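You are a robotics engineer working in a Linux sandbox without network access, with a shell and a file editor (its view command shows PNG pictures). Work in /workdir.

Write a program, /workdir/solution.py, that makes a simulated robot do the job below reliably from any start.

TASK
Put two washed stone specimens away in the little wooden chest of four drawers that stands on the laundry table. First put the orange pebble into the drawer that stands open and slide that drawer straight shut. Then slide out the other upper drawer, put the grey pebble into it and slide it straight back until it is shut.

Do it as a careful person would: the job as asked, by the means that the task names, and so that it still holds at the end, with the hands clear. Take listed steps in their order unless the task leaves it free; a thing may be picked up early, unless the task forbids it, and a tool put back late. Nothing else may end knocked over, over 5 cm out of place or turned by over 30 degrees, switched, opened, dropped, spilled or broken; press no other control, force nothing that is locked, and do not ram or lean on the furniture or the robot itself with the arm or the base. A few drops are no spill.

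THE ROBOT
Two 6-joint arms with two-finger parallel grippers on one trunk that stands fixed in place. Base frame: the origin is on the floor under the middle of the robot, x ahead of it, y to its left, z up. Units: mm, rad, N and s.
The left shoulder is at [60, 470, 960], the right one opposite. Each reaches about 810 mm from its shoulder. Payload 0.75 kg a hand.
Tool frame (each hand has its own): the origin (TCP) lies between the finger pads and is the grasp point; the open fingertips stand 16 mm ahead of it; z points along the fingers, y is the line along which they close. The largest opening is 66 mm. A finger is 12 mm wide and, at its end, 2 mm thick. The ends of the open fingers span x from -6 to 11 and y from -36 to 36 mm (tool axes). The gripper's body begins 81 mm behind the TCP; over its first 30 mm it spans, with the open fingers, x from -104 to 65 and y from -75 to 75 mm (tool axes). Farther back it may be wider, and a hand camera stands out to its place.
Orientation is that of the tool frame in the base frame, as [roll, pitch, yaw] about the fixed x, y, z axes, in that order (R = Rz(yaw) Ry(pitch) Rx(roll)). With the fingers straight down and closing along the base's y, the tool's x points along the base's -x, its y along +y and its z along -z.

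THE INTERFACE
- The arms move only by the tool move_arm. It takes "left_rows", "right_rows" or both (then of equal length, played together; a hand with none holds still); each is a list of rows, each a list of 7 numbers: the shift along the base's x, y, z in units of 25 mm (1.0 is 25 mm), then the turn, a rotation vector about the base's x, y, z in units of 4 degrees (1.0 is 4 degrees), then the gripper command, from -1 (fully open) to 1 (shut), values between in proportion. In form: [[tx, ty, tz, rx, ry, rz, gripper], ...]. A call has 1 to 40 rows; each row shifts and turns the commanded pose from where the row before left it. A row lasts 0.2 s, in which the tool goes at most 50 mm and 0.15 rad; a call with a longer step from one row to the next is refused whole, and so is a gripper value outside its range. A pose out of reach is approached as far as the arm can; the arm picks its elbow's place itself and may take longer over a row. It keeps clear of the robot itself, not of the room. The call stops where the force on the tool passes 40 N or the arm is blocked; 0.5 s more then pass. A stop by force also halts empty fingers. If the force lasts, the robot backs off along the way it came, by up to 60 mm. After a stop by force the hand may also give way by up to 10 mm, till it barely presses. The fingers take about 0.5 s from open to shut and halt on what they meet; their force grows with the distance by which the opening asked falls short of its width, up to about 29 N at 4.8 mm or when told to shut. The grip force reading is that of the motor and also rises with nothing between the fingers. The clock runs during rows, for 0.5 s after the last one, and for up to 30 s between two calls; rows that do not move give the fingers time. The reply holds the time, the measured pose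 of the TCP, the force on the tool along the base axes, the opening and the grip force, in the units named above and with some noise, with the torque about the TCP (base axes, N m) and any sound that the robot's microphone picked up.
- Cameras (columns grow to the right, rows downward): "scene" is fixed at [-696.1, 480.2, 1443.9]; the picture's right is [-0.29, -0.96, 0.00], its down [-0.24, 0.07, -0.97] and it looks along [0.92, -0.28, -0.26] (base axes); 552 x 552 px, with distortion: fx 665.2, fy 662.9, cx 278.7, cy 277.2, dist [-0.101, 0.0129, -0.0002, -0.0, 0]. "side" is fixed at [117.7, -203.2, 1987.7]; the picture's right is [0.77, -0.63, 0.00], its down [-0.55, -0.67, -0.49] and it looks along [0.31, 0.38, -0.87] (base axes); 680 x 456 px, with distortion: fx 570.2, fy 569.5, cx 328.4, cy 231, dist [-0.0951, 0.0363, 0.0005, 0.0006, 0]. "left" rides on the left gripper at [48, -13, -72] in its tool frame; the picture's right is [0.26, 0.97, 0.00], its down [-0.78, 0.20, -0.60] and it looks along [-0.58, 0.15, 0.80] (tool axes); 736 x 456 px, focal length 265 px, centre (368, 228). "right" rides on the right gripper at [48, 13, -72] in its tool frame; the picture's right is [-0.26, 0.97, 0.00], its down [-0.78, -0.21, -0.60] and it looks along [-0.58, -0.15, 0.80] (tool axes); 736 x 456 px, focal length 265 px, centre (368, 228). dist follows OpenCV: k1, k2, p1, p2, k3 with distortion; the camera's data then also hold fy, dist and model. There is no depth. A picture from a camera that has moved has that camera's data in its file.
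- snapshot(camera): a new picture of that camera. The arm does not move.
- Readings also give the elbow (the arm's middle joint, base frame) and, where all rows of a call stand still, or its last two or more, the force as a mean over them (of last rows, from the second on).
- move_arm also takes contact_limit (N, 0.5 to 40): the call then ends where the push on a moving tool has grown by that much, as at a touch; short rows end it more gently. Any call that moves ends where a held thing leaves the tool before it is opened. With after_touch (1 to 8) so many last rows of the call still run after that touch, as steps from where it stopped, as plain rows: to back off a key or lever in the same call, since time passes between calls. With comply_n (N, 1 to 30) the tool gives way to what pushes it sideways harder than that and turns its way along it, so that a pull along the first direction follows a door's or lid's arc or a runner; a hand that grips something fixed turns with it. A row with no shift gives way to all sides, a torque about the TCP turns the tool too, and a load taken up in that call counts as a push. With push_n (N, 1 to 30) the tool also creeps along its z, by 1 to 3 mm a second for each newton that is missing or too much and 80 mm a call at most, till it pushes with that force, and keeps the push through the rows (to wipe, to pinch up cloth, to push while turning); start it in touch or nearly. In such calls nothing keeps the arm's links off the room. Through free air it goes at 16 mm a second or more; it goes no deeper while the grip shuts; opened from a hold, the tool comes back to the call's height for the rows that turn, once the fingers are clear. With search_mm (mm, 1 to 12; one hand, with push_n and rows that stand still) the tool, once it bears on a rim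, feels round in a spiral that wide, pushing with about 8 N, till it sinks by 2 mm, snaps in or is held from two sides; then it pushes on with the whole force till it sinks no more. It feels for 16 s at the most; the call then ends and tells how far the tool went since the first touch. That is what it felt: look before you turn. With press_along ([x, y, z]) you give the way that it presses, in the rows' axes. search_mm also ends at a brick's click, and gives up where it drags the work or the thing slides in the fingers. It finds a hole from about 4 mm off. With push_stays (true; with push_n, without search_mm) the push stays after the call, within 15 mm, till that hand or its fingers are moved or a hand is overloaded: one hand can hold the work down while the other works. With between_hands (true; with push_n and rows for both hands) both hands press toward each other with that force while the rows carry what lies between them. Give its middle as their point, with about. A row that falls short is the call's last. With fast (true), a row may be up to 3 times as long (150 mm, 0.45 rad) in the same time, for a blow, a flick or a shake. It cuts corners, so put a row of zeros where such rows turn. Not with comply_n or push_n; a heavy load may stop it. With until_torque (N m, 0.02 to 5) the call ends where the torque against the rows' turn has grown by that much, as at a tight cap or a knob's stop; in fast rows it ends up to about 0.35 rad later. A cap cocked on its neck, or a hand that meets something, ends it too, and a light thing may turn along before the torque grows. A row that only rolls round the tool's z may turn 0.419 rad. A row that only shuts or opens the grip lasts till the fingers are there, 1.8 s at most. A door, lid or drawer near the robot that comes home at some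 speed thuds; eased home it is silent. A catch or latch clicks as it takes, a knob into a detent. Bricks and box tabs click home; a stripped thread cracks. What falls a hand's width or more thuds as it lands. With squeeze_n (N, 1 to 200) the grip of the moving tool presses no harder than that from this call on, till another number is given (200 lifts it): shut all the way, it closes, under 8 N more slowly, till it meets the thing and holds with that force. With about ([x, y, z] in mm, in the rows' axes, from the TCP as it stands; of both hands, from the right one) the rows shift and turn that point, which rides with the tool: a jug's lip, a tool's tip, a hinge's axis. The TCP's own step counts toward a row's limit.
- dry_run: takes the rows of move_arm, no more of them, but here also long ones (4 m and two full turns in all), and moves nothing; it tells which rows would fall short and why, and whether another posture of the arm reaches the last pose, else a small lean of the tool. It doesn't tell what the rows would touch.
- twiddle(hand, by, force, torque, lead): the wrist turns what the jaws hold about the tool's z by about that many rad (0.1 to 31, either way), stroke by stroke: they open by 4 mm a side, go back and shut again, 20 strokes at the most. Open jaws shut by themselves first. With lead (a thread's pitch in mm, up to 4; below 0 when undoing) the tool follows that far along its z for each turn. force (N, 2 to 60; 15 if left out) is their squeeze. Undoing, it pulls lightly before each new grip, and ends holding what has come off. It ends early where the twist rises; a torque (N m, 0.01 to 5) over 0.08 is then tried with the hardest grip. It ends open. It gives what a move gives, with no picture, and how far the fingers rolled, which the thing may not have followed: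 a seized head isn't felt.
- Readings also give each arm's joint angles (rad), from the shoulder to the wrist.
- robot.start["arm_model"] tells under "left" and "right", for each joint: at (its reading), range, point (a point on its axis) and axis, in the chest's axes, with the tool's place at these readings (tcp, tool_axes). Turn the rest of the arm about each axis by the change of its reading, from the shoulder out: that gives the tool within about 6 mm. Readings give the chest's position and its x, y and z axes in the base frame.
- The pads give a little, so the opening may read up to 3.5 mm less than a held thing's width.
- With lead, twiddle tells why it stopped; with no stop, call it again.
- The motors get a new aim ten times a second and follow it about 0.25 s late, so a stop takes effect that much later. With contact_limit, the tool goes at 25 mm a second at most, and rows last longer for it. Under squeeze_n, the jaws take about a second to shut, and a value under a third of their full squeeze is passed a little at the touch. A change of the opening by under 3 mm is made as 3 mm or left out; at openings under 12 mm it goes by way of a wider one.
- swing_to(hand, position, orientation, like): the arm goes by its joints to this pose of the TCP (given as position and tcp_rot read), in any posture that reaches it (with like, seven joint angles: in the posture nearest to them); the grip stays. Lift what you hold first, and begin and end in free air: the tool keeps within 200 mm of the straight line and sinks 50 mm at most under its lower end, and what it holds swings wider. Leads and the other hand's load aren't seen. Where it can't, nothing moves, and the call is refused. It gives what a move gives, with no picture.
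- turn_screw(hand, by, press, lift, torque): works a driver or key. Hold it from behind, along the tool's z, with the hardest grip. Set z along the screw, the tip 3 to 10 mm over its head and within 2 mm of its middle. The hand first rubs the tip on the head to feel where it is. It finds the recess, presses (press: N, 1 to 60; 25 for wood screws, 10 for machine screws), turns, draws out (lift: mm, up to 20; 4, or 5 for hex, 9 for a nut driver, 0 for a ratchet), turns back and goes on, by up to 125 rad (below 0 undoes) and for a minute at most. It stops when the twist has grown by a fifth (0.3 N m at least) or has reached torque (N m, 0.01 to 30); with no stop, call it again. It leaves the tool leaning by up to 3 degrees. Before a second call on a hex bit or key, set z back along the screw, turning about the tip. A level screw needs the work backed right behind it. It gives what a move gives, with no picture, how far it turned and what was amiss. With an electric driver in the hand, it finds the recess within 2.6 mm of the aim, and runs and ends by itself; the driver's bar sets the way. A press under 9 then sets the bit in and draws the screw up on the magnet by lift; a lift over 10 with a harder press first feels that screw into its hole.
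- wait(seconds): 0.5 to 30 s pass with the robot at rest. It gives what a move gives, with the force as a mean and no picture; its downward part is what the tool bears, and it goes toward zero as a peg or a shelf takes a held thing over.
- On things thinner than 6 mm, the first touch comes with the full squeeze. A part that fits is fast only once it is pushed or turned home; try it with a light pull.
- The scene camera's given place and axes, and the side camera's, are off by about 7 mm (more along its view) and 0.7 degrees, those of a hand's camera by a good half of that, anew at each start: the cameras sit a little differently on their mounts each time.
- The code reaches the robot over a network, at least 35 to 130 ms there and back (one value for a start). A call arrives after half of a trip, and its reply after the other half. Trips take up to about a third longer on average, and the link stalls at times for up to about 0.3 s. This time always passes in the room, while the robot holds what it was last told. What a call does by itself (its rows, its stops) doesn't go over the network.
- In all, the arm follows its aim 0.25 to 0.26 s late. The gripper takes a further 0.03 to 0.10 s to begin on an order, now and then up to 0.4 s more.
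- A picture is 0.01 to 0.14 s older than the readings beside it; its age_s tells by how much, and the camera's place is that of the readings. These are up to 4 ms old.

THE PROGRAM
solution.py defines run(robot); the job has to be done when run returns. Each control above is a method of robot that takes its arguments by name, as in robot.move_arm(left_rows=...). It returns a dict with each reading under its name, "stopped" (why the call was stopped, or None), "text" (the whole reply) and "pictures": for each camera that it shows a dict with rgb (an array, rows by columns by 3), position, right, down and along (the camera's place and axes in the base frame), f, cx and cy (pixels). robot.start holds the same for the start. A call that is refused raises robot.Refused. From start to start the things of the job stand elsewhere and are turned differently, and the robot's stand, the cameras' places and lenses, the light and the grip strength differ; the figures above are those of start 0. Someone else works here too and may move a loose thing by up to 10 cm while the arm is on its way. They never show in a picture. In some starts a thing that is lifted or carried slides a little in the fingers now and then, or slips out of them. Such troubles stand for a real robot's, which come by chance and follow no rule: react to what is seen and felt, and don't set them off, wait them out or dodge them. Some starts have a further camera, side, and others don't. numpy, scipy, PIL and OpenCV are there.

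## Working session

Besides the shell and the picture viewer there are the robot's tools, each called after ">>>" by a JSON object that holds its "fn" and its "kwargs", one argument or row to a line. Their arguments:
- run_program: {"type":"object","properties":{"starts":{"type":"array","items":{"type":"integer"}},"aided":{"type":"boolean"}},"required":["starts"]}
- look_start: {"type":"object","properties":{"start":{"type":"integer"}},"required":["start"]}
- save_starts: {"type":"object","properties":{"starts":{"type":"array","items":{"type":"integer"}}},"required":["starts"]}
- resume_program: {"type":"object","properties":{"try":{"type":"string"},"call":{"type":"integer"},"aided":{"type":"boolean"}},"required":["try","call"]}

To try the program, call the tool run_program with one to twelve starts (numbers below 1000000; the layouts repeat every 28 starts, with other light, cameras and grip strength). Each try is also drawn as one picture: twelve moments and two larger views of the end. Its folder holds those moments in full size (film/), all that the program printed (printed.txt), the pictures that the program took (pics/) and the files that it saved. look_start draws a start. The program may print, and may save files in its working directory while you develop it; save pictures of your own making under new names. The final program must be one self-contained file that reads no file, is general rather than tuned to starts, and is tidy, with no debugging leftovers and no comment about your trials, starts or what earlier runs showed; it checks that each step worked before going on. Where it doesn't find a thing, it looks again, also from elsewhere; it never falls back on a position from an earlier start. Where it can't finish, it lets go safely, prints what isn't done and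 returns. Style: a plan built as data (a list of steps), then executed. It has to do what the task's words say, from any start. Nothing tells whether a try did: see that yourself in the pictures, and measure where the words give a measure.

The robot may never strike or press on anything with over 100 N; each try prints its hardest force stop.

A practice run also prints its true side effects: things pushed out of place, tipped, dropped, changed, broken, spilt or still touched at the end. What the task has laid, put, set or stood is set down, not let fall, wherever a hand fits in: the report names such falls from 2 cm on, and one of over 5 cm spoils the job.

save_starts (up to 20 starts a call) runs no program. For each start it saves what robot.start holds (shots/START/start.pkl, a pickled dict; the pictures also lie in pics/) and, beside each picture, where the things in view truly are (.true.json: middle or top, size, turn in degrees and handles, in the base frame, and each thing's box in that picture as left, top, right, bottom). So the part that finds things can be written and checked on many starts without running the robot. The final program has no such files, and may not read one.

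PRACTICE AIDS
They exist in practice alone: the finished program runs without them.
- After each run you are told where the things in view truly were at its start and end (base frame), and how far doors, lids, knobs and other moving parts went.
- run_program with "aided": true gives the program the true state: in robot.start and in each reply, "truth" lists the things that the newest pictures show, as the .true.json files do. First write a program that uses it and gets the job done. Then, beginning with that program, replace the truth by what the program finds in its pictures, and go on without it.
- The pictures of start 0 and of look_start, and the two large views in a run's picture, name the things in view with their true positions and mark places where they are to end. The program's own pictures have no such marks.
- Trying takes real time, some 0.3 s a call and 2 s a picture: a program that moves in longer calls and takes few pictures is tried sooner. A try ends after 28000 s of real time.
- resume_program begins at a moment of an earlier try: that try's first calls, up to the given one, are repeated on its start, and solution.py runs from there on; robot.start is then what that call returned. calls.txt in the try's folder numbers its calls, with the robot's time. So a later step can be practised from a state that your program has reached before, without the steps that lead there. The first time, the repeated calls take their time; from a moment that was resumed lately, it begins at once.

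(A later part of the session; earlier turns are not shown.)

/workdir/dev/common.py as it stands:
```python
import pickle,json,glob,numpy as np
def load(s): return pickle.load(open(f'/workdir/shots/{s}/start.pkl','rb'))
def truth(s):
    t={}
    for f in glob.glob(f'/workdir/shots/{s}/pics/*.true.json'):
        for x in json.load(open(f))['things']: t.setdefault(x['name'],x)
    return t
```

```bash
cd /workdir; cat src/10_geometry.py src/20_model.py src/30_pictures.py
```

```text
"""Put the orange and the grey pebble away in the upper drawers of the little chest.

Lengths are in mm and angles in rad. The chest's frame has its origin on the table under the
middle of the front, x into the chest, y to the left and z up.
"""
from contextlib import contextmanager, suppress
from dataclasses import dataclass
from itertools import product
from typing import NamedTuple

import cv2
import numpy as np
from scipy.spatial import cKDTree
from scipy.spatial.transform import Rotation

# ------------------------------------------------------------------------------------ geometry

X_AXIS, Y_AXIS, UP = np.eye(3)


class Trouble(Exception):
    """A step cannot be done."""


def unit(vector):
    return np.asarray(vector, float) / np.linalg.norm(vector)


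def rotation(vector):
    return cv2.Rodrigues(np.asarray(vector, float))[0]


def rotation_vector(matrix):
    return Rotation.from_matrix(matrix).as_rotvec()


def corners(xs, ys, zs):
    return np.array(list(product(xs, ys, zs)), float)


class Pose(NamedTuple):
    p: np.ndarray
    R: np.ndarray

    def __matmul__(self, other):
        return Pose(self.p + self.R @ other.p, self.R @ other.R)

    def inverse(self):
        return Pose(-self.R.T @ self.p, self.R.T)

    def outer(self, points):
        """Points of this frame, in the frame around it."""
        return np.asarray(points, float) @ self.R.T + self.p

    def inner(self, points):
        """Points of the frame around, in this frame."""
        return (np.asarray(points, float) - self.p) @ self.R

    def shifted(self, shift):
        return Pose(self.p + shift, self.R)

    def nudged(self, change):
        return Pose(self.p + change[:3], rotation(change[3:6]) @ self.R)

    def change_to(self, other):
        return np.r_[other.p - self.p, rotation_vector(other.R @ self.R.T)]


def line(start, end, step, turn_step=0.1):
    """Evenly spaced poses after start, up to end."""
    change = start.change_to(end)
    count = int(max(np.linalg.norm(change[:3]) / step, np.linalg.norm(change[3:]) / turn_step)) + 1
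    return [start.nudged(change * (i + 1) / count) for i in range(count)]


def aim(tilt, heading, closing=None):
    """Tool axes with the fingers tilted from straight down toward a heading.

    The fingers close as nearly as they can along the level direction at the angle closing,
    which by default lies across the heading.
    """
    closing = heading + np.pi / 2 if closing is None else closing
    z = np.array([np.sin(tilt) * np.cos(heading), np.sin(tilt) * np.sin(heading), -np.cos(tilt)])
    y = np.array([np.cos(closing), np.sin(closing), 0.0])
    y = unit(y - z * (y @ z))
    return np.c_[np.cross(y, z), y, z]


# ------------------------------------------------------------------------------- the robot's build

SIDES = {"left": -1, "right": 1}
UPPER_ARM, FOREARM, HAND = np.array([60.0, 0.0, 300.0]), 300.0, 199.7
JOINT_LOW = np.array([-2.9, -1.7, 0.65, -2.9, 0.2, -2.9])
JOINT_HIGH = np.array([2.9, 1.15, 2.95, 2.9, 2.12, 2.9])
FULL_OPENING = 66.0
FINGERTIP = 16.0


def shoulder(hand):
    return np.array([60.0, -470.0 * SIDES[hand], 960.0])


def forward(hand, q):
    """The tool's pose at the joint angles q, and each joint's axis and a point on it."""
    side = SIDES[hand]
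    links = ((side * UP, np.zeros(3)), (Y_AXIS, UPPER_ARM), (Y_AXIS, FOREARM * UP),
             (side * UP, np.zeros(3)), (Y_AXIS, np.zeros(3)), (side * UP, HAND * UP))
    p, R, axes, points = shoulder(hand), np.eye(3), [], []
    for angle, (axis, link) in zip(q, links):
        axes.append(R @ axis)
        points.append(p)
        R = R @ rotation(axis * angle)
        p = p + R @ link
    return Pose(p, R), np.array(axes), np.array(points)


def inverse(hand, tool):
    """The joint angles that give the tool this pose; the elbow is straight if it is too far."""
    side = SIDES[hand]
    wrist = tool.p - HAND * tool.R[:, 2] - shoulder(hand)
    upper, crook = np.linalg.norm(UPPER_ARM), np.arctan2(UPPER_ARM[0], UPPER_ARM[2])
    waist = np.arctan2(wrist[1], wrist[0])
    bend = np.arccos(np.clip((wrist @ wrist - upper ** 2 - FOREARM ** 2) / (2 * upper * FOREARM), -1, 1))
    lift = (np.arctan2(np.hypot(wrist[0], wrist[1]), wrist[2]) - crook
            - np.arctan2(FOREARM * np.sin(bend), upper + FOREARM * np.cos(bend)))
    M = (rotation(UP * waist) @ rotation(Y_AXIS * (lift + bend + crook))).T @ tool.R
    return np.array([side * waist, lift, bend + crook, side * np.arctan2(M[1, 2], M[0, 2]),
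                     np.arccos(np.clip(M[2, 2], -1, 1)), side * np.arctan2(M[2, 1], -M[2, 0])])


def finger_wedge(side, opening, length):
    """Corners of the last part of a finger, in the tool's frame."""
    return np.array([[x, side * (opening / 2 + y), FINGERTIP - s] for s in (0, length)
                     for x in (-1.55 - 0.361 * s, 8.13 + 0.202 * s)
                     for y in (0.099 * s, 2.05 + 0.435 * s)])


def finger_root(side, opening):
    """Corners of the thick part of a finger, in the tool's frame."""
    outline = ((18, -33), (25, -38), (28, -45), (26, -52), (19, -57), (19, -66), (-24, -62),
               (-26, -48), (-22, -38))
    return np.array([[x, side * (opening / 2 + y), z] for x, z in outline for y in (5.5, 28)])


# ------------------------------------------------------------------------------- the chest's build

TABLE_HEIGHT = 900.0
CHEST_DEPTH, CHEST_HALF_WIDTH, CHEST_HEIGHT = 85.5, 110.0, 149.6
DRAWER_Y = (53.8, -53.8)
DRAWER_HALF_WIDTH, DRAWER_FACE, DRAWER_BOTTOM, DRAWER_RIM = 47.9, -1.9, 76.2, 139.6
DRAWER_ROUNDING, DRAWER_BOTTOM_ROUNDING = 10.8, 6.1
DRAWER_TRAVEL, DRAWER_LENGTH, DRAWER_FLOOR, DRAWER_WALL, TOP_BOARD = 55.0, 71.0, 80.0, 4.5, 6.0
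KNOB_RADIUS, KNOB_END, KNOB_HEIGHT, LOWER_KNOB_HEIGHT = 5.5, -17.4, 111.0, 42.6


class Part(NamedTuple):
    points: np.ndarray
    is_knob: bool
    drawer: int


def knob_middle(drawer, opening):
    return np.array([(DRAWER_FACE + KNOB_END) / 2 - opening, DRAWER_Y[drawer], KNOB_HEIGHT])


def drawer_shell(drawer, opening):
    """Corners of the part of an upper drawer that stands out of the chest."""
    quarter = np.linspace(0, np.pi / 2, 4)
    levels = [(DRAWER_RIM, 0)] + [(DRAWER_BOTTOM + DRAWER_BOTTOM_ROUNDING * (1 - np.sin(a)),
                                   DRAWER_BOTTOM_ROUNDING * (1 - np.cos(a))) for a in quarter]
    points = []
    for (z, inset), side in product(levels, (1, -1)):
        radius = DRAWER_ROUNDING - inset
        points += [[DRAWER_FACE + DRAWER_ROUNDING - radius * np.cos(a) - opening,
                    side * (DRAWER_HALF_WIDTH - DRAWER_ROUNDING + radius * np.sin(a)), z]
                   for a in quarter]
        points.append([12, side * (DRAWER_HALF_WIDTH - inset), z])
    return np.array(points) + DRAWER_Y[drawer] * Y_AXIS


def chest_parts(openings):
    """The chest as convex parts, the body first; drawer is -1 for those that never slide."""
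    parts = [Part(corners((0, CHEST_DEPTH), (-CHEST_HALF_WIDTH, CHEST_HALF_WIDTH), (0, CHEST_HEIGHT)),
                  False, -1)]
    circle = np.linspace(0, 2 * np.pi, 14, endpoint=False)
    knob = np.array([[x, KNOB_RADIUS * np.cos(a), KNOB_RADIUS * np.sin(a)]
                     for x in (DRAWER_FACE, KNOB_END) for a in circle])
    for drawer, (y, opening) in enumerate(zip(DRAWER_Y, openings)):
        if opening > 12:
            parts.append(Part(drawer_shell(drawer, opening), False, drawer))
        parts.append(Part(knob + [-opening, y, KNOB_HEIGHT], True, drawer))
        parts.append(Part(knob + [0, y, LOWER_KNOB_HEIGHT], True, -1))
    return parts


# ------------------------------------------------------------------------------------ pictures


def ramp(values, low, high):
    return np.clip((values - low) / (high - low), 0, 1).astype(np.float32)


def sample(image, pixels):
    pixels = np.asarray(pixels, np.float32)
    return cv2.remap(image, pixels[..., 0], pixels[..., 1], cv2.INTER_LINEAR,
                     borderMode=cv2.BORDER_REPLICATE)


def fill_hull(image, pixels, value=1):
    cv2.fillConvexPoly(image, cv2.convexHull(np.clip(pixels, -9000, 9000).astype(np.int32)), value)


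class View:
    """A picture without distortion, with its colours as log ratios against the pale surfaces."""

    def __init__(self, picture):
        rgb = picture["rgb"]
        self.focal = np.array([picture["f"], picture.get("fy", picture["f"])])
        self.centre = np.array([picture["cx"], picture["cy"]]) - 0.5
        if "dist" in picture:
            matrix = np.r_[np.c_[np.diag(self.focal), self.centre], [UP]]
            rgb = cv2.undistort(rgb, matrix, np.array(picture["dist"], float))
        axes = np.c_[picture["right"], picture["down"], picture["along"]]
        self.camera = Pose(np.array(picture["position"], float), Rotation.from_matrix(axes).as_matrix())
        self.size = np.array(rgb.shape[1::-1])
        self.clear = np.ones(rgb.shape[:2], np.float32)
        self.hand = self.q = None

        red, self.green, self.blue = cv2.split(cv2.GaussianBlur(rgb.astype(np.float32), (0, 0), 0.7))
        r, g, b = np.log(red + 4), np.log(self.green + 4), np.log(self.blue + 4)
        light = (r + g + b) / 3
        pale = (light >= np.percentile(light, 65)) & (np.abs(r - b) <= max(0.5, np.percentile(np.abs(r - b), 20)))
        if not pale.any():
            pale = light >= np.median(light)
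        self.redness, self.yellowness, self.light = (
            value - np.median(value[pale]) for value in (r - g, g - b, light))
        self.wood = (ramp(self.yellowness, 0.2, 0.4) * ramp(self.redness, -0.02, 0.06)
                     * ramp(self.light, -2.6, -2.3))

    def pixels(self, local):
        """Where points of the camera's own frame lie in the picture."""
        return local[..., :2] / np.maximum(local[..., 2:], 5) * self.focal + self.centre

    def rays(self, pixels):
        """Directions through pixels, in the camera's own frame."""
        flat = (np.asarray(pixels, float) - self.centre) / self.focal
        return np.concatenate([flat, np.ones_like(flat[..., :1])], axis=-1)

    def shows(self, local, margin=4):
        """Whether points of the camera's own frame are in the picture and not hidden by the hand."""
        pixels = self.pixels(local)
        within = (local[..., 2] > 10) & ((pixels > margin) & (pixels < self.size - margin)).all(-1)
        column, row = np.moveaxis(np.where(within[..., None], pixels, 0).round().astype(int), -1, 0)
        return within & (self.clear[row, column] > 0.5)

    def hide(self, local, grow=4):
        """Mark the part of the picture that a convex body of the camera's own frame covers."""
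        cover = np.zeros(self.clear.shape, np.uint8)
        fill_hull(cover, self.pixels(local))
        self.clear[cv2.dilate(cover, np.ones((2 * grow + 1, 2 * grow + 1), np.uint8)) > 0] = 0


class Across:
    """Samples of a picture on short lines across an expected edge, half a pixel apart."""

    SPARE = 8

    def __init__(self, pixels, normals, reach):
        steps = np.arange(-2 * reach - self.SPARE, 2 * reach + self.SPARE + 1) / 2
        self.offsets, self.reach = steps[self.SPARE:-self.SPARE], reach
        lines = pixels[:, None] + normals[:, None] * steps[:, None]
        along = 1.2 * np.c_[-normals[:, 1], normals[:, 0]][:, None]
        self.lines = (lines - along, lines, lines + along)

    def read(self, image):
        """A function that gives the image's values so many pixels farther out."""
        values = sum(sample(image, points) for points in self.lines) / 3
        return lambda shift: values[:, self.SPARE + int(2 * shift):][:, :len(self.offsets)]

    def best(self, score, slope):
        """For each line, the offset of the steepest slope near the best score, and that score."""
        rows = np.arange(len(score))
        peak = (score * (1 - 0.4 * np.abs(self.offsets) / self.reach)).argmax(1)
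        near = np.clip(peak[:, None] + np.arange(-3, 4), 0, len(self.offsets) - 1)
        weight = slope[rows[:, None], near]
        weight = np.maximum(weight - 0.6 * weight.max(1, keepdims=True), 0) + 1e-9
        return (self.offsets[near] * weight).sum(1) / weight.sum(1), score[rows, peak]


def rim(view, local, spacing):
    """Points along the outline of a convex body of the camera's frame.

    Gives the points, their outward normals in the picture, and the outline's corners there.
    """
    pixels = view.pixels(local)
    order = cv2.convexHull(pixels.astype(np.float32), returnPoints=False)[:, 0]
    sides = np.roll(pixels[order], -1, 0) - pixels[order]
    lengths = np.linalg.norm(sides, axis=1) + 1e-9
    ends = np.r_[0, np.cumsum(lengths)]
    places = np.arange(0.5, ends[-1], max(spacing, ends[-1] / 400))
    side = np.searchsorted(ends, places) - 1
    part = ((places - ends[side]) / lengths[side])[:, None]
    first, second = local[order[side]], local[np.roll(order, -1)[side]]
    near, far = np.maximum(first[:, 2:], 5) * part, np.maximum(second[:, 2:], 5) * (1 - part)
    normals = np.c_[sides[side, 1], -sides[side, 0]] / lengths[side, None]
    return first + (second - first) * near / (near + far), normals, pixels[order]


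def covered(outline, pixels, margin=0):
    sides = np.roll(outline, -1, 0) - outline
    normals = np.c_[sides[:, 1], -sides[:, 0]] / (np.linalg.norm(sides, axis=1)[:, None] + 1e-9)
    return (pixels @ normals.T - (outline * normals).sum(1) < margin).all(1)


def edge_errors(view, camera, points, normals, found):
    """How far found edges lie outside the points' pictures, and how the camera's pose moves those."""
    local = camera.inner(points)
    slopes = normals * view.focal
    slopes = np.c_[slopes, -(slopes * local[:, :2]).sum(1) / local[:, 2]] / local[:, 2:] @ camera.R.T
    return found - (view.pixels(local) * normals).sum(1), np.c_[-slopes, np.cross(slopes, points - camera.p)]


def edge_weights(errors, reach):
    return 1 / (1 + (errors / max(0.7, reach / 5)) ** 2) ** 2 / max(1.5, reach / 2) ** 2


def fit_mount(view, opening, nominal):
    """The hand camera's pose on the tool, from the outline of the dark fingers in its picture."""
    mount, stiffness = nominal, 1 / np.array([3, 3, 3, 0.005, 0.005, 0.005]) ** 2
    for reach in (30, 20, 12, 8, 5, 3, 3):
        local, normals = (np.concatenate(both) for both in zip(
            *(rim(view, mount.inner(finger_wedge(side, opening, 41)), 6)[:2] for side in (1, -1))))
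        keep = view.shows(local) & (mount.outer(local)[:, 2] > FINGERTIP - 40)
        points, normals, pixels = mount.outer(local[keep]), normals[keep], view.pixels(local[keep])
        across = Across(pixels, normals, reach)
        green = across.read(view.green)
        slope = green(1) - green(-1)
        offset, score = across.best(slope / (green(-3) + 15), slope)
        for _ in range(3):
            errors, jacobian = edge_errors(view, mount, points, normals, (pixels * normals).sum(1) + offset)
            weighted = jacobian.T * (score > 0.5) * edge_weights(errors, reach) * 2
            mount = mount.nudged(np.linalg.solve(weighted @ jacobian + np.diag(stiffness),
                                                 weighted @ errors - stiffness * nominal.change_to(mount)))
    return mount, np.mean((score > 0.5) & (np.abs(errors) < 1))


class Edges(NamedTuple):
    """The chest's outline as a camera should see it, and where the picture has an edge near it."""
    points: np.ndarray
    normals: np.ndarray
    drawer: np.ndarray
    offset: np.ndarray
    found: np.ndarray
    sure: np.ndarray
    faint: np.ndarray


def chest_edges(view, camera, openings, reach):
    """Seek the outline of the wood, and of the knobs if reach is short; camera is in the chest's frame."""
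    parts = chest_parts(openings)
    rims = [rim(view, camera.inner(part.points), 2.5 if part.is_knob else 5) for part in parts]
    pieces = []
    for part, (local, normals, own) in zip(parts, rims):
        pixels, keep = view.pixels(local), view.shows(local)
        on_wood = np.zeros(len(local), bool)
        for other, (_, _, outline) in zip(parts, rims):
            if outline is own or (part.is_knob and other.is_knob):
                continue
            if not part.is_knob:
                keep &= ~covered(outline, pixels, 2)
                continue
            on_wood |= covered(outline, pixels)
            if other.drawer not in (-1, part.drawer):
                keep &= ~covered(outline, pixels, 3)
        if reach > 8 or camera.p[0] > part.points[:, 0].max() - 5:
            keep &= ~on_wood
        pieces.append((local[keep], normals[keep], on_wood[keep], np.full(keep.sum(), part.drawer)))
    local, normals, on_wood, drawer = (np.concatenate(column) for column in zip(*pieces))
    if len(local) < 10:
        return None
    pixels = view.pixels(local)
    across = Across(pixels, normals, reach)
    wood, blue, red, yellow, clear = (across.read(image) for image in (
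        view.wood, view.blue, view.redness, view.yellowness, view.clear))
    warmer = np.maximum(yellow(-3.5) + red(-3.5), yellow(-2) + red(-2)) - yellow(2.5) - red(2.5)
    brown = np.maximum(np.maximum(wood(-3.5), wood(-2)) * (1 - wood(2.5)),
                       ramp(warmer, 0.2, 0.4) * (1 - ramp(yellow(2.5), 0.3, 0.5)))
    border = (blue(1) - blue(-1)) / (blue(3) + 20) * brown
    knob = 2.5 * (red(-1) - red(1)) * (red(-2.5) - red(2.5) > 0.05) * wood(2.5)
    offset, score = across.best(np.where(on_wood[:, None], knob, border) * (clear(0) > 0.9),
                                np.where(on_wood[:, None], red(-1) - red(1), blue(1) - blue(-1)))
    found = (pixels * normals).sum(1) + offset
    return Edges(camera.outer(local), normals, drawer, offset, found, score > 0.13, on_wood)


def turn_onto_wood(view, camera, openings, reach):
    """The small turn of the camera that best lays the chest's shape on the wood in the picture."""
    coarse = 4
    width, height = view.size // coarse
    shape = np.zeros((height, width), np.float32)
    for part in chest_parts(openings):
        if not part.is_knob:
            fill_hull(shape, view.pixels(camera.inner(part.points)) / coarse)
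    if shape.sum() < 5:
        return np.zeros(3)
    margin = int(reach * view.focal[0] / coarse) + 1
    wood = cv2.resize((view.wood - 0.45) * view.clear, (width, height), interpolation=cv2.INTER_AREA)
    match = cv2.matchTemplate(np.pad(wood, margin), 2 * shape - cv2.dilate(shape, np.ones((9, 9), np.uint8)),
                              cv2.TM_CCORR)
    shift = (np.array(cv2.minMaxLoc(match)[3]) - margin) * coarse
    middle = np.argwhere(shape > 0).mean(0)[::-1] * coarse
    return camera.R @ np.cross(unit(view.rays(middle + shift)), unit(view.rays(middle)))
```

```bash
cd /workdir; cat src/60_room.py src/70_arm.py src/80_planning.py
```

```text
# ------------------------------------------------------------------------------------ clearances


def solid_distance(*excess):
    """Signed distance to a prism, from the signed distances to its outlines at right angles."""
    excess = np.array(np.broadcast_arrays(*excess))
    return np.sqrt((np.maximum(excess, 0) ** 2).sum(0)) + np.minimum(excess.max(0), 0)


def between(value, low, high):
    return np.maximum(low - value, value - high)


def chest_distance(points, openings):
    """Signed distance from points of the chest's frame to the chest."""
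    x, y, z = np.moveaxis(points, -1, 0)
    body = solid_distance(between(x, 0, CHEST_DEPTH), np.abs(y) - CHEST_HALF_WIDTH, z - CHEST_HEIGHT)
    others = []
    for drawer, opening in enumerate(openings):
        aside, front = np.abs(y - DRAWER_Y[drawer]), DRAWER_FACE - opening
        plan = solid_distance(front + DRAWER_ROUNDING - x,
                              aside - DRAWER_HALF_WIDTH + DRAWER_ROUNDING) - DRAWER_ROUNDING
        hollow = np.maximum(plan + DRAWER_WALL, x - front - DRAWER_LENGTH)
        body = np.maximum(body, -np.maximum(hollow, between(z, DRAWER_FLOOR, CHEST_HEIGHT - TOP_BOARD)))
        others += [solid_distance(np.maximum(plan, -plan - DRAWER_WALL), between(z, DRAWER_BOTTOM, DRAWER_RIM), x - 10),
                   solid_distance(plan, between(z, DRAWER_BOTTOM, DRAWER_FLOOR), x - 10),
                   solid_distance(between(x, KNOB_END, 0), np.hypot(aside, z - LOWER_KNOB_HEIGHT) - KNOB_RADIUS),
                   solid_distance(between(x, KNOB_END - opening, front), np.hypot(aside, z - KNOB_HEIGHT) - KNOB_RADIUS)]
    return np.min([body] + others, axis=0)


def box_skin(low, high, spacing=18):
    points = corners(*(np.linspace(a, b, int((b - a) / spacing) + 2) for a, b in zip(low, high)))
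    return points[((points == low) | (points == high)).any(1)]


def finger_points(opening):
    return np.concatenate([finger_wedge(side, opening, length)[4:] for side in (1, -1) for length in range(0, 51, 3)]
                          + [finger_root(side, opening) for side in (1, -1)])


def hand_points(hand, opening):
    """Points all over a hand, in the tool's frame: fingers, rail, camera, mount and wrist."""
    lens = 13 * SIDES[hand]
    boxes = (((-30, -75, -100), (30, 75, -72)), ((30, lens - 16, -98), (65, lens + 16, -62)),
             ((-104, -38, -135), (-20, 38, -81)), ((-35, -35, -230), (35, 35, -100)))
    return np.concatenate([finger_points(opening)] + [box_skin(low, high) for low, high in boxes])


def placed(poses, points):
    return np.array([pose.outer(points) for pose in poses])


def chest_clearance(estimate, points):
    return chest_distance(estimate.chest.inner(points), estimate.openings).min(-1)


# -------------------------------------------------------------------------------------- the arms

LEAST_PEBBLE_WIDTH = 12.0


def friction_band(hand, q):
    """By how much a command must lead the joints to turn them down (first row) or up."""
    tool, _, points = forward(hand, q)
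    lever = np.linalg.norm((tool.p - 100 * tool.R[:, 2] - points[1])[:2])
    return np.array([[-5, 5 - 0.09 * lever, -18, -3, -7, -4], [2, 1, 1, 4, 5, 4]]) / 1000


class Arm:
    """Moves one arm by its true pose, making up for the sag and friction of its joints."""

    def __init__(self, robot, hand, estimate):
        self.robot, self.hand, self.estimate = robot, hand, estimate
        self.read(robot.start)
        self.command, self.goal, self.grip = None, self.q, -1.0
        self.rising = np.zeros(6, int)
        self.learned = np.zeros((2, 6))
        self.low = JOINT_LOW.copy()
        self.load = self.taken_at = None
        self.parked, self.calibrated = True, False
        self.nominal_mount = self.reading.inverse() @ View(robot.start["pictures"][hand]).camera
        self.mount_match = 0.0
        self.estimate.mounts[hand] = self.nominal_mount

    def read(self, reply):
        turn = Rotation.from_euler("xyz", reply[f"{self.hand}_tcp_rot"]).as_matrix()
        self.reading = Pose(np.array(reply[f"{self.hand}_position"], float), turn)
        self.q = inverse(self.hand, self.reading)
        self.posture = list(reply[f"{self.hand}_joint angles"])
        self.opening = reply[f"{self.hand}_grip_width"]

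    @property
    def pose(self):
        return self.estimate.tool(self.hand, self.q)

    def points(self):
        hand = hand_points(self.hand, self.opening)
        return np.r_[hand, self.load.points()] if self.load else hand

    def joints(self, pose):
        return self.estimate.joints(self.hand, pose)

    def reaches(self, *poses, stretch=0.0):
        """Whether the arm gets to these poses, with the elbow by so much straighter than it likes."""
        low = self.low - stretch * np.eye(6)[2]
        return all((between(self.joints(pose), low, JOINT_HIGH) < -0.05).all() for pose in poses)

    def bearing(self, point):
        x, y, _ = point - shoulder(self.hand)
        return np.arctan2(y, x)

    def view(self, picture=None):
        """A picture of the hand's camera; the fingers and their load are marked as hiding the rest."""
        view = View(picture or self.robot.snapshot(camera=self.hand)["pictures"][self.hand])
        view.hand, view.q = self.hand, inverse(self.hand, view.camera @ self.nominal_mount.inverse())
        if self.mount_match < 0.9 and self.opening > FULL_OPENING - 1:
            mount, match = fit_mount(view, self.opening, self.nominal_mount)
            if match > max(self.mount_match, 0.6):
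                self.estimate.mounts[self.hand], self.mount_match = mount, match
        mount = self.estimate.mounts[self.hand]
        for side in (1, -1):
            view.hide(mount.inner(finger_wedge(side, self.opening, 56)))
            view.hide(mount.inner(finger_root(side, self.opening)))
        if self.load:
            view.hide(mount.inner(self.load.points()), grow=15)
        return view

    def align(self):
        """Give the robot an absolute aim, so that it is known what the rows add up from."""
        self.command = forward(self.hand, self.q + friction_band(self.hand, self.q).mean(0))[0]
        orientation = Rotation.from_matrix(self.command.R).as_euler("xyz").tolist()
        self.read(self.robot.swing_to(hand=self.hand, position=self.command.p.tolist(),
                                      orientation=orientation, like=self.posture))

    def send(self, poses):
        """Play commanded poses as rows."""
        rows = []
        for target in poses:
            for pose in line(self.command, target, 45, 0.14):
                change = self.command.change_to(pose)
                rows.append([*(change[:3] / 25).tolist(), *(np.degrees(change[3:]) / 4).tolist(), self.grip])
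                self.command = pose
        for first in range(0, len(rows), 40):
            reply = self.robot.move_arm(**{f"{self.hand}_rows": rows[first:first + 40]})
            self.read(reply)
            dropped = self.load is not None and self.opening < LEAST_PEBBLE_WIDTH
            if reply["stopped"] or dropped:
                self.command, self.goal = self.reading, self.q
                if dropped:
                    self.load = None
                elif self.q[2] < self.low[2] + 0.2:
                    self.low[2] += 0.08  # near full stretch, the joints' friction reads as a great force
                raise Trouble(f"the {self.hand} hand lost its load" if dropped else reply["stopped"])

    def led(self, q, rising):
        return q + (friction_band(self.hand, q) + self.learned)[rising, range(6)]

    def follow(self, path, free=True):
        """Go through these joint readings, one a row; in free air, learn how the joints trail."""
        if self.command is None:
            self.align()
        aims, standing, turned = [], self.q if free else self.goal, np.zeros(6)
        for q in path:
            rising = np.where(np.abs(q - standing) > 0.0015, q > standing, self.rising).astype(int)
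            if not aims and (rising != self.rising).any():
                aims.append(self.led(standing, rising))
            moved = np.where((q > standing) == rising, q, standing)
            turned = np.where(rising == self.rising, turned, 0) + np.abs(moved - standing)
            standing, self.rising = moved, rising
            aims.append(self.led(q, rising))
        self.goal = path[-1]
        self.send([forward(self.hand, q)[0] for q in aims + aims[-1:]])
        if free:
            miss = np.clip(self.goal - self.q, -0.015, 0.015) * (turned > 0.002)
            self.learned[self.rising, range(6)] += 0.6 * miss
            self.learned[1 - self.rising, range(6)] += 0.2 * miss

    def glide(self, *poses, step=8.0, free=True):
        """Go along straight lines through true poses; in touch with something, go on from the last aim."""
        starts = (self.estimate.tool(self.hand, self.q if free else self.goal),) + poses
        self.follow([self.joints(pose) for start, end in zip(starts, poses)
                     for pose in line(start, end, step, step / 120)], free)

    def sweep(self, *stations):
        """Go by the joints through these joint readings, starting and ending gently."""
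        path = []
        for start, end in zip((self.q,) + stations, stations):
            span = np.linalg.norm(forward(self.hand, end)[0].p - forward(self.hand, start)[0].p)
            count = int(max(np.abs(end - start).max() / 0.085, span / 28)) + 2
            path += [start + (end - start) * (1 - np.cos(np.pi * (i + 1) / count)) / 2 for i in range(count)]
        self.follow(path)

    def settle(self, pose):
        """Correct what is left of the way to a true pose in free air."""
        for _ in range(4):
            miss = self.pose.change_to(pose)
            if max(np.linalg.norm(miss[:3]), 80 * np.linalg.norm(miss[3:])) < 1:
                return
            self.glide(pose)
        if np.linalg.norm(pose.p - self.pose.p) > 8:
            raise Trouble(f"the {self.hand} hand does not get to where it is sent")

    def back_out(self, way):
        """Go along a way that leads out of a tight place, from its nearest pose on, in spite of stops."""
        for _ in range(4):
            nearest = int(np.argmin([np.linalg.norm(pose.p - self.pose.p) for pose in way]))
            with suppress(Trouble):
                return self.glide(*way[min(nearest + 1, len(way) - 1):])
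        raise Trouble(f"the {self.hand} hand cannot back out")

    def set_opening(self, opening):
        """Have the fingers go to an opening during the next move."""
        self.grip = float(np.clip(1 - 2 * opening / FULL_OPENING, -1, 1))

    def open_to(self, opening):
        self.set_opening(opening)
        self.send([self.command] * 4)


# ------------------------------------------------------------------------------------- planning

KNOB_HOLD, PRESSING_TIP = np.array([3.3, 0.0, 11.5]), np.array([9.0, 0.0, FINGERTIP])
PEBBLE_OPENING, KNOB_OPENING, RELEASE_PLAY = 58.0, 26.0, 7.0
LOW_THINGS = 30.0
REST_WAIST = 0.35


def holding(point, place, axes):
    """The pose with these axes that has a point of the tool at a place."""
    return Pose(place - axes @ point, axes)


def pebble_hold(height):
    """The point of the tool where the middle of a pebble of this height is held."""
    return np.array([1.5, 0.0, FINGERTIP - min(height / 2 - 1.5, 10)])


def backed(pose, distance):
    return pose.shifted(-distance * pose.R[:, 2])


def way_up(grasp):
    return [grasp, backed(grasp, 10).shifted(8 * UP), backed(grasp, 60).shifted(12 * UP)]


def rest_posture(waist):
    """Joint readings that have the hand drawn in and high over all that stands on the table."""
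    return np.array([waist, -0.45, 1.4, 0.0, 1.95, 0.0])


def clearances(arm, other, poses):
    """For each pose, how far a hand keeps from the chest, from low things and from the other hand."""
    points = placed(poses, arm.points())
    apart = cKDTree(other.pose.outer(other.points())).query(points, distance_upper_bound=80)[0]
    return np.minimum(chest_clearance(arm.estimate, points),
                      np.minimum(points[..., 2] - arm.estimate.table - LOW_THINGS, apart - 10).min(-1))


def plan_route(arm, other, start, end):
    """Joint readings to sweep through on the way to end: none if the way is clear, else higher ones."""
    def raised(q, height):
        pose = arm.estimate.tool(arm.hand, q)
        higher = pose.shifted(height * UP + 0.5 * height * unit((shoulder(arm.hand) - pose.p) * [1, 1, 0]))
        return arm.joints(higher) if arm.reaches(higher) else q

    def shortfall(route):
        way = np.concatenate([np.linspace(a, b, 14) for a, b in zip([start] + route, route)])
        poses = [arm.estimate.tool(arm.hand, q) for q in way]
        room, places = clearances(arm, other, poses), np.array([pose.p for pose in poses])
        wanted = np.minimum(25, np.minimum(*(room[i] - 2 + 0.1 * np.linalg.norm(places - places[i], axis=1)
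                                             for i in (0, -1))))
        return max((wanted - room).max(), 0)

    routes = [[end]]
    for height in (50, 100, 170):
        routes += [[raised(start, height), end], [raised(end, height), end],
                   [raised(start, height), raised(end, height), end]]
    routes.append([raised(start, 60), rest_posture(start[0]), rest_posture(end[0]), raised(end, 60), end])
    return next((route for route in routes if not shortfall(route)), None) or min(routes, key=shortfall)


def viewpoint(arm, other, target, tilt, heading, distance, roll=0.0):
    """A pose that looks at a target past the fingers, flatter and from farther off if need be, or None."""
    sight = unit([-0.2, -0.05 * SIDES[arm.hand], 1])
    for flatter, farther in product(np.radians(range(0, 46, 5)), (0, 50, 100)):
        axes = aim(tilt + flatter, heading, heading + np.pi / 2 + roll)
        pose = holding(arm.estimate.mounts[arm.hand].p + sight * (distance + farther), target, axes)
        if arm.reaches(pose) and clearances(arm, other, [pose])[0] > 20:
            return pose
    return None


def plan_grasp(arm, stone, scene):
    """The most upright pose that takes a lying pebble by a narrow side, clear of a scene's chest, or None."""
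    points, bearing, options = hand_points(arm.hand, PEBBLE_OPENING), arm.bearing(stone.centre), []
    for tilt, swerve, twist in product(np.radians(range(0, 56, 5)), np.radians(range(-60, 61, 20)),
                                       np.radians(range(-180, 180, 15))):
        axes = aim(tilt, bearing + swerve, bearing + swerve + np.pi / 2 + twist)
        closing = axes[:, 1]
        width = stone.width(closing)
        askew = np.linalg.norm(np.cross(closing, stone.shape @ closing)) / (width / 2) ** 2
        cost = width + 12 * tilt + 40 * abs(closing[2]) + 25 * askew + abs(swerve + twist) + 0.3 * abs(swerve)
        options.append((cost, axes))
    options.sort(key=lambda option: option[0])
    for stretch, (_, axes) in product((0, 0.16), options):
        pose = holding(pebble_hold(stone.width(UP)), stone.centre, axes)
        if arm.reaches(pose, backed(pose, 80), pose.shifted(15 * UP), stretch=stretch):
            way = placed([backed(pose, distance) for distance in (0, 25, 50, 80)], points)
            fingertips = points[:, 2] > 0
            heights = way[..., 2] - scene.table
            if (chest_clearance(scene, way).min() > 8 and heights[:, fingertips].min() > -1.5
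                    and heights[:, ~fingertips].min() > 4):
                return pose
    return None


def plan_laying(arm, place):
    """The pose that lays a held pebble on a place of the table as it lay before, or None."""
    taken = arm.taken_at
    turn = rotation(UP * (arm.bearing(place) - arm.bearing(taken.p)))
    pose = Pose(np.r_[place[:2], taken.p[2]], turn @ taken.R)
    well_off = arm.estimate.chest.inner(place)[0] < -DRAWER_TRAVEL - 130
    return pose if well_off and arm.reaches(*way_up(pose)) else None


def most_upright(arm, point, place, heading, closing):
    """The least tilted pose within reach that has a point of the tool at a place, or None."""
    low, high, found = -0.02, 1.2, None
    for _ in range(8):
        tilt = (low + high) / 2
        pose = holding(point, place, aim(tilt, heading, closing))
        if arm.reaches(pose):
            high, found = tilt, pose
        else:
            low = tilt
    return found


def descent(arm, load, drawer, heading, closing):
    """How far a held pebble falls after going down an open drawer as far as there is room, and the poses."""
    chest, openings = arm.estimate.chest, arm.estimate.openings
    hand = hand_points(arm.hand, load.width(Y_AXIS) + RELEASE_PLAY)
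    points = np.r_[load.points(), hand[hand[:, 2] > -105]]
    middle = np.array([(DRAWER_FACE + DRAWER_WALL - openings[drawer]) / 2, DRAWER_Y[drawer]])
    sideways = corners(np.linspace(-2, 2, 5), np.linspace(-2, 2, 5), [0])
    centre, path, fall = np.r_[middle, CHEST_HEIGHT + 26], [], np.inf
    while fall > 2:
        centre = centre - 2 * UP
        pose = most_upright(arm, load.centre, chest.outer(centre), heading, closing)
        if pose is None:
            break
        local = chest.inner(pose.outer(points))
        near = np.maximum(local[local[:, 2] < CHEST_HEIGHT + 7], [-np.inf, -np.inf, DRAWER_FLOOR + 7])
        room = chest_distance(sideways[:, None] + near, openings).min(1, initial=6)
        best = np.argmax(room - 0.03 * np.linalg.norm((centre + sideways)[:, :2] - middle, axis=1))
        if room[best] < 2 or local[:, 2].min() < DRAWER_FLOOR:
            break
        centre = centre + sideways[best]
        path.append(pose.shifted(chest.R @ sideways[best]))
        fall = centre[2] - load.width(pose.R[2]) / 2 - DRAWER_FLOOR
    return fall, path


def plan_descent(arm, load, drawer):
    """The least fall with which a held pebble can be let go in a drawer, and the way down to there."""
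    chest, yaw = arm.estimate.chest, arm.estimate.yaw
    toward = arm.bearing(chest.outer(DRAWER_Y[drawer] * Y_AXIS)) - yaw
    return min((descent(arm, load, drawer, yaw + share * toward, yaw + np.pi / 2 + twist * share * toward)
                for share, twist in product((0.3, 0.55, 0.8), (0.3, 0.8))), key=lambda option: option[0])


def knob_pose(chest, drawer, opening, axes):
    """The tool's pose that holds a knob; axes are the tool's in the chest's frame."""
    return chest @ holding(KNOB_HOLD, knob_middle(drawer, opening), axes)


def plan_knob(arm, drawer, dip):
    """Tool axes, in the chest's frame, that reach a knob over all of its way, or None.

    The fingers close on it from above and below. Where they dip, they pry the knob's end up,
    which keeps the light chest from tipping over toward a pull.
    """
    for swerve in np.radians([0, 10, 20, 30, 40]):
        axes = aim(np.pi / 2 - dip, swerve * SIDES[arm.hand]) @ rotation(-UP * SIDES[arm.hand] * np.pi / 2)
        ends = [knob_pose(arm.estimate.chest, drawer, opening, axes) for opening in (-12, DRAWER_TRAVEL + 50)]
        if arm.reaches(*ends, stretch=-0.1):
            return axes
    return None


def plan_press(arm, drawer):
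    """A pose that has the fingertips on the near corner of the chest's top, away from a drawer, or None."""
    side = SIDES[arm.hand]
    for stretch, inset, swerve, tilt in product((-0.25, -0.1, 0), (25, 18, 12), (0, 0.25),
                                                np.radians(range(30, 79, 3))):
        spot = arm.estimate.chest.outer([inset, (inset - CHEST_HALF_WIDTH) * side, CHEST_HEIGHT])
        pose = holding(PRESSING_TIP, spot, aim(tilt, arm.bearing(spot) - swerve * side))
        if DRAWER_Y[drawer] * side > 0 and arm.reaches(pose, pose.shifted(12 * UP), stretch=stretch):
            return pose
    return None
```

```bash
cd /workdir/dev; ls; cat build.py trace.py log.py empty.py replay.py t17.py t18.py t19.py
```

```text
__pycache__
band.py
band2.py
build.py
common.py
crop.py
dv.py
e1.py
e2.py
ed.py
empty.py
fing.py
kin.py
lay.py
log.py
mont.py
mounts.pkl
out.png
pics.py
prog.py
replay.py
src_010
src_012
src_013
src_014
summ.py
t1.py
t10.py
t11.py
t12.py
t13.py
t14.py
t15.py
t16.py
t17.py
t18.py
t19.py
t2.py
t20.py
t21.py
t22.py
t3.py
t4.py
t5.py
t6.py
t7.py
t8.py
t9.py
trace.py
vis0.py
x1.py
x2.py
x3.py
x4.py
x5.py
import glob,sys
src=''.join(open(f).read() for f in sorted(glob.glob('/workdir/src/*.py'))).rstrip()+'\n'
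open('/workdir/dev/prog.py','w').write(src)
if len(sys.argv)>1:
    tail=''.join('\n\n'+open(f'/workdir/dev/{n}.py').read() for n in sys.argv[1:] if n!='final')
    open('/workdir/solution.py','w').write(src+tail)
import functools as _ft
np.set_printoptions(suppress=True,precision=1,linewidth=200)
_T=open('trace.txt','w');_depth=[0];_job=[None]
def _say(*a):
    j=_job[0];r=j.robot if j else None
    print((f'[{len(r.log):3d} {r.last["clock"]:5.0f}s]' if r else '')+' '*_depth[0],*a,file=_T,flush=True)
def _state():
    E=_job[0].estimate;return f'chest {E.state[:3]} yaw {np.degrees(E.yaw):.1f} o {E.openings}'
def _truth():
    t=_job[0].robot.log[-1][2] if _job[0].robot.log else {}
    t=t.get('truth') if isinstance(t,dict) else None
    return ' TRUE '+' '.join(f"{x['name'][13:24]}:{x.get('now')}" for x in t if x['name'].startswith('little chest upper')) if t else ''
def _brief(x):
    if isinstance(x,Arm): return x.hand
    if isinstance(x,Pebble): return x.name
    if isinstance(x,Stone): return f'stone{x.centre}{2*np.sqrt(np.abs(np.linalg.eigvalsh(x.shape)))}'
    if isinstance(x,Sighting): return _brief(x.stone)+f's{x.score:.2f}'
    if isinstance(x,Pose): return f'pose{x.p}t{np.degrees(np.arccos(-x.R[2,2])):.0f}'
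    if isinstance(x,View): return 'view'
    if isinstance(x,np.ndarray): return str(x) if x.size<4 else 'arr'
    if isinstance(x,(list,tuple)): return '('+' '.join(map(_brief,x))+')' if len(x)<4 else f'[{len(x)}..{_brief(x[-1])}]'
    if isinstance(x,float): return f'{x:.1f}'
    if isinstance(x,(Job,Estimate)): return ''
    return str(x)
def _wrap(f,pre=False,post=None):
    @_ft.wraps(f)
    def g(*a,**k):
        if a and isinstance(a[0],Job): _job[0]=a[0]
        head=f.__name__+' '+' '.join(map(_brief,a))
        if pre: _say('>',head)
        _depth[0]+=1
        try: out=f(*a,**k)
        except Exception as e: _depth[0]-=1;_say('!',head,repr(e)[:200]);raise
        _depth[0]-=1;_say('<' if pre else '-',head,'=>',_brief(out),post(*a) if post else '')
        return out
    return g
for _n in 'survey_chest stow shut slide_out pick lower_into slide find_pebble find_chest move_aside set_down make_room recover'.split():
    if hasattr(Job,_n): setattr(Job,_n,_wrap(getattr(Job,_n),True,lambda *a:_state()))
for _n in 'spot lock_chest check_chest measure_drawer move_knob lies_in look_into'.split():
    if hasattr(Job,_n): setattr(Job,_n,_wrap(getattr(Job,_n),False,(lambda *a:_state()+f' dragged {a[0].dragged:.0f}'+_truth()) if _n not in('leads','spot') else None))
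for _n in 'plan_grasp plan_press'.split(): globals()[_n]=_wrap(globals()[_n])
def _lag(a,*r):
    return f'lag {a.pose.change_to(a.estimate.tool(a.hand,a.goal))*[1,1,1,57,57,57]} w {a.opening} F {a.robot.last[a.hand+"_ft_force"]} q2 {a.q[2]:.2f}'
Arm.open_to=_wrap(Arm.open_to,False,_lag)
_fo=Arm.follow
def _follow(a,path,free=True):
    _fo(a,path,free)
    if not free or np.abs(a.goal-a.q).max()>.02: _say('- follow',a.hand,'free' if free else 'touch',_lag(a))
Arm.follow=_follow
_fit=Estimate.fit;_counts=[]
def _fit2(E,v,s): r=_fit(E,v,s);_counts.append(r);return r
Estimate.fit=_fit2;_ab=Estimate.absorb
def _ab2(E,views,rivals=None):
    _counts.clear();r=_ab(E,views,rivals);_say('  absorb',r,len(views),max(_counts,key=lambda c:c[0]-c[1],default=None));return r
Estimate.absorb=_ab2
PLAN=[(n,getattr(Job,f.__name__),a) for n,f,a in PLAN]

_pd=plan_descent
def plan_descent(a,l,d):
    r=_pd(a,l,d)
    if a.load: _say('- descent',a.hand,'fall %.0f'%r[0])
    return r
_note=Job.note
def _note2(j,v): _job[0]=j;return _note(j,v)
Job.note=_note2
import pickle as _pk, time as _tm, traceback as _tb
class _Proxy:
    def __init__(s,r): s._r=r;s.start=r.start;s.Refused=r.Refused;s.log=[];s.last=r.start
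    def __getattr__(s,n):
        def f(**k):
            try: out=getattr(s._r,n)(**k)
            except s._r.Refused as e: s.log.append((n,k,('refused',str(e))));print('REFUSED',n,e);raise
            s.log.append((n,k,dict(out)))
            if n!='snapshot': s.last=out
            if out.get('stopped'): print('  STOP call',len(s.log),out['stopped'][:150])
            return out
        return f
_run=run
def run(robot):
    p=_Proxy(robot);t=_tm.time()
    try: _run(p)
    finally:
        _pk.dump((dict(robot.start),p.log),open('log.pkl','wb'));print('real %.0f s'%(_tm.time()-t))
_st=Job.stow;_seen=set()
def _stow(j,p,w):
    if w not in _seen:
        _seen.add(w);j.engage(j.scout);_say('EMPTY look');j.lies_in(j.scout,p,j.drawers[w])
    return _st(j,p,w)
PLAN=[(n,_stow if f is _st else f,a) for n,f,a in PLAN]
from dv import *
import os
def views_of(run):
    """[(call, hand/camera name, picture, clear, camera Pose, estimate)] using the first survey for calibration"""
    f=f'/workdir/runs/{run}/views.pkl'
    st,L=pickle.load(open(f'/workdir/runs/{run}/log.pkl','rb'))
    class R: start=st
    E=Estimate();arms={h:Arm(R,h,E) for h in SIDES};out=[]
    for c,p in st['pictures'].items(): out.append([0,c,p,arms[c].view(p) if c in SIDES else View(p)])
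    for i,(n,k,r) in enumerate(L):
        if not isinstance(r,dict): continue
        if n!='snapshot':
            for a in arms.values(): a.read(r)
            continue
        c=k['camera'];p=r['pictures'][c];out.append([i+1,c,p,arms[c].view(p) if c in SIDES else View(p)])
    V=[o[3] for o in out if o[0] and o[1]=='left'][:3]
    assert E.absorb(V,[E.supposing((*g,0),(0,55)) for g in chest_guesses(V,E,2)])
    return E,out
# collect rectified drawer views: (run, call, label, View, camera, drawer)
from replay import *
import re,glob,os
def cases(run):
    tr=open(f'../runs/{run}/trace.txt').read();E,O=views_of(run);out=[];empty=False;last=None
    for l in tr.splitlines():
        if 'EMPTY' in l: empty=True
        m=re.search(r'\[ *(\d+).*(?:lies_in|look_into) +(\w+) (?:\w+ pebble )?(\d).*chest \[ *([\d.]+) +([-\d.]+).*yaw ([-\d.]+) o \[ *([-\d.]+) +([-\d.]+)',l)
        if m:
            c,dr=int(m[1]),int(m[3])
            if m[2]=='right':
                V=[o[3] for o in O if o[0] and o[1]=='right'][:3];E.put_drawer(1,55);E.put_drawer(0,0);E.absorb(V)
            for o in [o for o in O if c-3<=o[0]<=c and o[1]==m[2]][-2:]:
                T=E.supposing((float(m[4]),float(m[5]),np.radians(float(m[6]))),(0,0));T.reset([0,1,3],[float(m[4]),float(m[5]),np.radians(float(m[6]))],[3,3,.02]);T.put_drawer(dr,55);ok=T.absorb([o[3]])
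                out.append((run,o[0],'-' if empty else 'og'[1-dr],o[2],o[3].clear>0,T.camera_at_chest(o[3])[0],dr,ok))
            empty=False
    return out
if __name__=='__main__':
  for run in sys.argv[1:]:
    run=os.path.basename(run)
    if not os.path.exists(f'../runs/{run}/cases.pkl'): pickle.dump(cases(run),open(f'../runs/{run}/cases.pkl','wb'))
from dv import *
import glob
ims=[]
for f in sorted(glob.glob('../runs/01[01]*/cases.pkl')):
  for run,c,lab,p,clear,cam,dr,ok in pickle.load(open(f,'rb')):
    v=View(p);g=corners(np.arange(-60,6,1.),DRAWER_Y[dr]+np.arange(-50,50,1.),[DRAWER_RIM]);u=v.pixels(cam.inner(g)).reshape(66,100,2).astype('f4')
    col=cv2.remap(p['rgb'],u[...,0],u[...,1],1).astype(float);col=(255*(col/255)**.6).astype('u1');cv2.putText(col,lab+run[-2:]+('' if ok else '!'),(0,9),0,.35,(255,0,0))
    ims.append(cv2.resize(col,None,fx=1.5,fy=1.5))
save('out.png',mont(ims,8))
from dv import *
import glob
def blob(v,cam,dr,img):
    xs,ys=np.arange(-50,-2.),np.arange(-41,42.)
    local=cam.inner(corners(xs,ys+DRAWER_Y[dr],[DRAWER_RIM])).reshape(len(xs),len(ys),3)
    shown=v.shows(local).astype('f4');val=sample(img,v.pixels(local))
    def mean(size):
        w=cv2.blur(shown,(size,size),borderType=cv2.BORDER_CONSTANT)
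        return np.where(w>.6,cv2.blur(val*shown,(size,size),borderType=cv2.BORDER_CONSTANT)/(w+1e-6),np.nan)
    core,ring=mean(12),np.pad(mean(5),20,constant_values=np.nan)
    around=np.array([np.roll(ring,(round(18*np.cos(a)),round(18*np.sin(a))),(0,1))[20:-20,20:-20] for a in np.arange(12)*np.pi/6])
    ok=(np.isfinite(around).sum(0)>=5)&np.isfinite(core)
    return np.max((core-np.fmax.reduce(around,0))[ok],initial=-1)
R={}
for f in sorted(glob.glob('../runs/*/cases.pkl')):
  for i,(run,c,lab,p,clear,cam,dr,ok) in enumerate(pickle.load(open(f,'rb'))):
    v=View(p);v.clear=clear.astype('f4')
    R.setdefault((lab,i%2),[]).append([blob(v,cam,dr,im) for im in (v.redness,-v.yellowness,v.redness-.3*v.yellowness,-v.yellowness-v.redness,v.light)])
np.set_printoptions(precision=2)
for k in sorted(R):
    print(k)
    for n,r in zip(('red','-yel','red-.3yel','blue','light'),np.array(R[k]).T): print('  ',n,r)
```

```bash
cd /workdir/dev; cat ed.py dv.py pics.py; (timeout 550 python3 t17.py ../runs/013_* 2>&1 | tail -5); ls ../runs/*/cases.pkl
```

```text
def sub(f,a,b):
    f='/workdir/src/'+f;s=open(f).read();assert s.count(a)==1,(f,s.count(a),a);open(f,'w').write(s.replace(a,b))
import sys,pickle,time
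sys.path.insert(0,'/workdir/dev')
from prog import *
import prog
from mont import mont,save
from common import load,truth
np.set_printoptions(linewidth=200,suppress=True,precision=1)
def rpose(r,h): return Pose(np.array(r[h+'_position']),Rotation.from_euler('xyz',r[h+'_tcp_rot']).as_matrix())
def rgb_of(pic):
    rgb=pic['rgb']
    if 'dist' in pic: rgb=cv2.undistort(rgb,np.array([[pic['f'],0,pic['cx']-.5],[0,pic['fy'],pic['cy']-.5],[0,0,1]]),np.array(pic['dist'],float))
    return rgb.copy()
def draw(rgb,v,E):
    im=rgb.copy();m=v.clear==0;im[m]=im[m]*.7+[0,0,50]
    cam=E.camera_at_chest(v)[0];e=chest_edges(v,cam,E.openings,3)
    if e is not None:
        for u,s,o in zip(v.pixels(cam.inner(e.points)),e.sure,e.offset): cv2.circle(im,tuple(u.round().astype(int)),1,(0,255,0) if s and abs(o)<1.5 else (255,0,0),-1)
    return im
def start_views(d,E):
    V={}
    for c,pic in d['pictures'].items():
        v=View(pic)
        if c in SIDES:
            T=rpose(d,c);w=d[c+'_grip_width'];E.mounts[c],g=fit_mount(v,w,T.inverse()@v.camera);v.hand=c;v.q=inverse(c,T);v.g=g
            for sd in(1,-1): v.hide(E.mounts[c].inner(finger_wedge(sd,w,56)));v.hide(E.mounts[c].inner(finger_root(sd,w)))
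        V[c]=v
    return V
def commands(run):
    """yield (hand, qc, q, reply, kwargs) for every motion call"""
    st,L=pickle.load(open(f'/workdir/runs/{run}/log.pkl','rb'));cmd={}
    for n,k,r in L:
        if n=='swing_to': cmd[k['hand']]=Pose(np.array(k['position']),Rotation.from_euler('xyz',k['orientation']).as_matrix())
        if n=='move_arm':
            for h in SIDES:
                if h+'_rows' in k:
                    for row in k[h+'_rows']: cmd[h]=cmd[h].nudged(np.r_[np.array(row[:3])*25,np.radians(row[3:6])*4])
                    yield h,inverse(h,cmd[h]),inverse(h,rpose(r,h)),r,k
from dv import *
# usage: pics.py cols scale run:call ...   (call = number in trace.txt)
cols,sc=int(sys.argv[1]),float(sys.argv[2]);ims=[]
for a in sys.argv[3:]:
    run,calls=a.split(':');st,L=pickle.load(open(f'/workdir/runs/{run}/log.pkl','rb'))
    for c in map(int,calls.split(',')):
        while L[c-1][0]!='snapshot': c-=1
        im=cv2.resize(list(L[c-1][2]['pictures'].values())[0]['rgb'],None,fx=sc,fy=sc,interpolation=cv2.INTER_AREA)
        cv2.putText(im,f'{run[-7:]} {c}',(4,16),0,.5,(255,255,0),1);ims.append(im)
save('/workdir/dev/out.png',mont(ims,cols))
../runs/010_start0/cases.pkl
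../runs/010_start1/cases.pkl
../runs/010_start4/cases.pkl
../runs/010_start6/cases.pkl
../runs/011_start62/cases.pkl
../runs/011_start69/cases.pkl
../runs/011_start71/cases.pkl
../runs/011_start77/cases.pkl
../runs/013_start10/cases.pkl
../runs/013_start15/cases.pkl
../runs/013_start18/cases.pkl
../runs/013_start19/cases.pkl
../runs/013_start20/cases.pkl
../runs/013_start69/cases.pkl
../runs/013_start77/cases.pkl
../runs/013_start9/cases.pkl
```

```bash
cd /workdir/dev; (timeout 550 python3 t17.py ../runs/014_* 2>&1 | tail -5); ls ../runs/ | tr '\n' ' '
```

```text
003_start0 004_start0 005_start1 006_start21 006_start29 006_start8 007_start0 007_start29 007_start9 008_start0 008_start29 008_start3 009_start2 009_start29 009_start3 009_start5 010_start0 010_start1 010_start4 010_start6 011_start62 011_start69 011_start71 011_start77 012_start0 012_start13 012_start3 012_start41 012_start69 012_start9 013_start10 013_start15 013_start18 013_start19 013_start20 013_start69 013_start77 013_start9 014_start15 014_start20 014_start24 014_start4 014_start69 014_start77 014_start9 
```

```bash
cd /workdir/dev; ls ../runs/014*/cases.pkl; sed -i "s/01\[01\]\*/01[34]*/" t18.py; python3 t18.py
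```

```text
../runs/014_start15/cases.pkl
../runs/014_start20/cases.pkl
../runs/014_start24/cases.pkl
../runs/014_start4/cases.pkl
../runs/014_start69/cases.pkl
../runs/014_start77/cases.pkl
../runs/014_start9/cases.pkl
```

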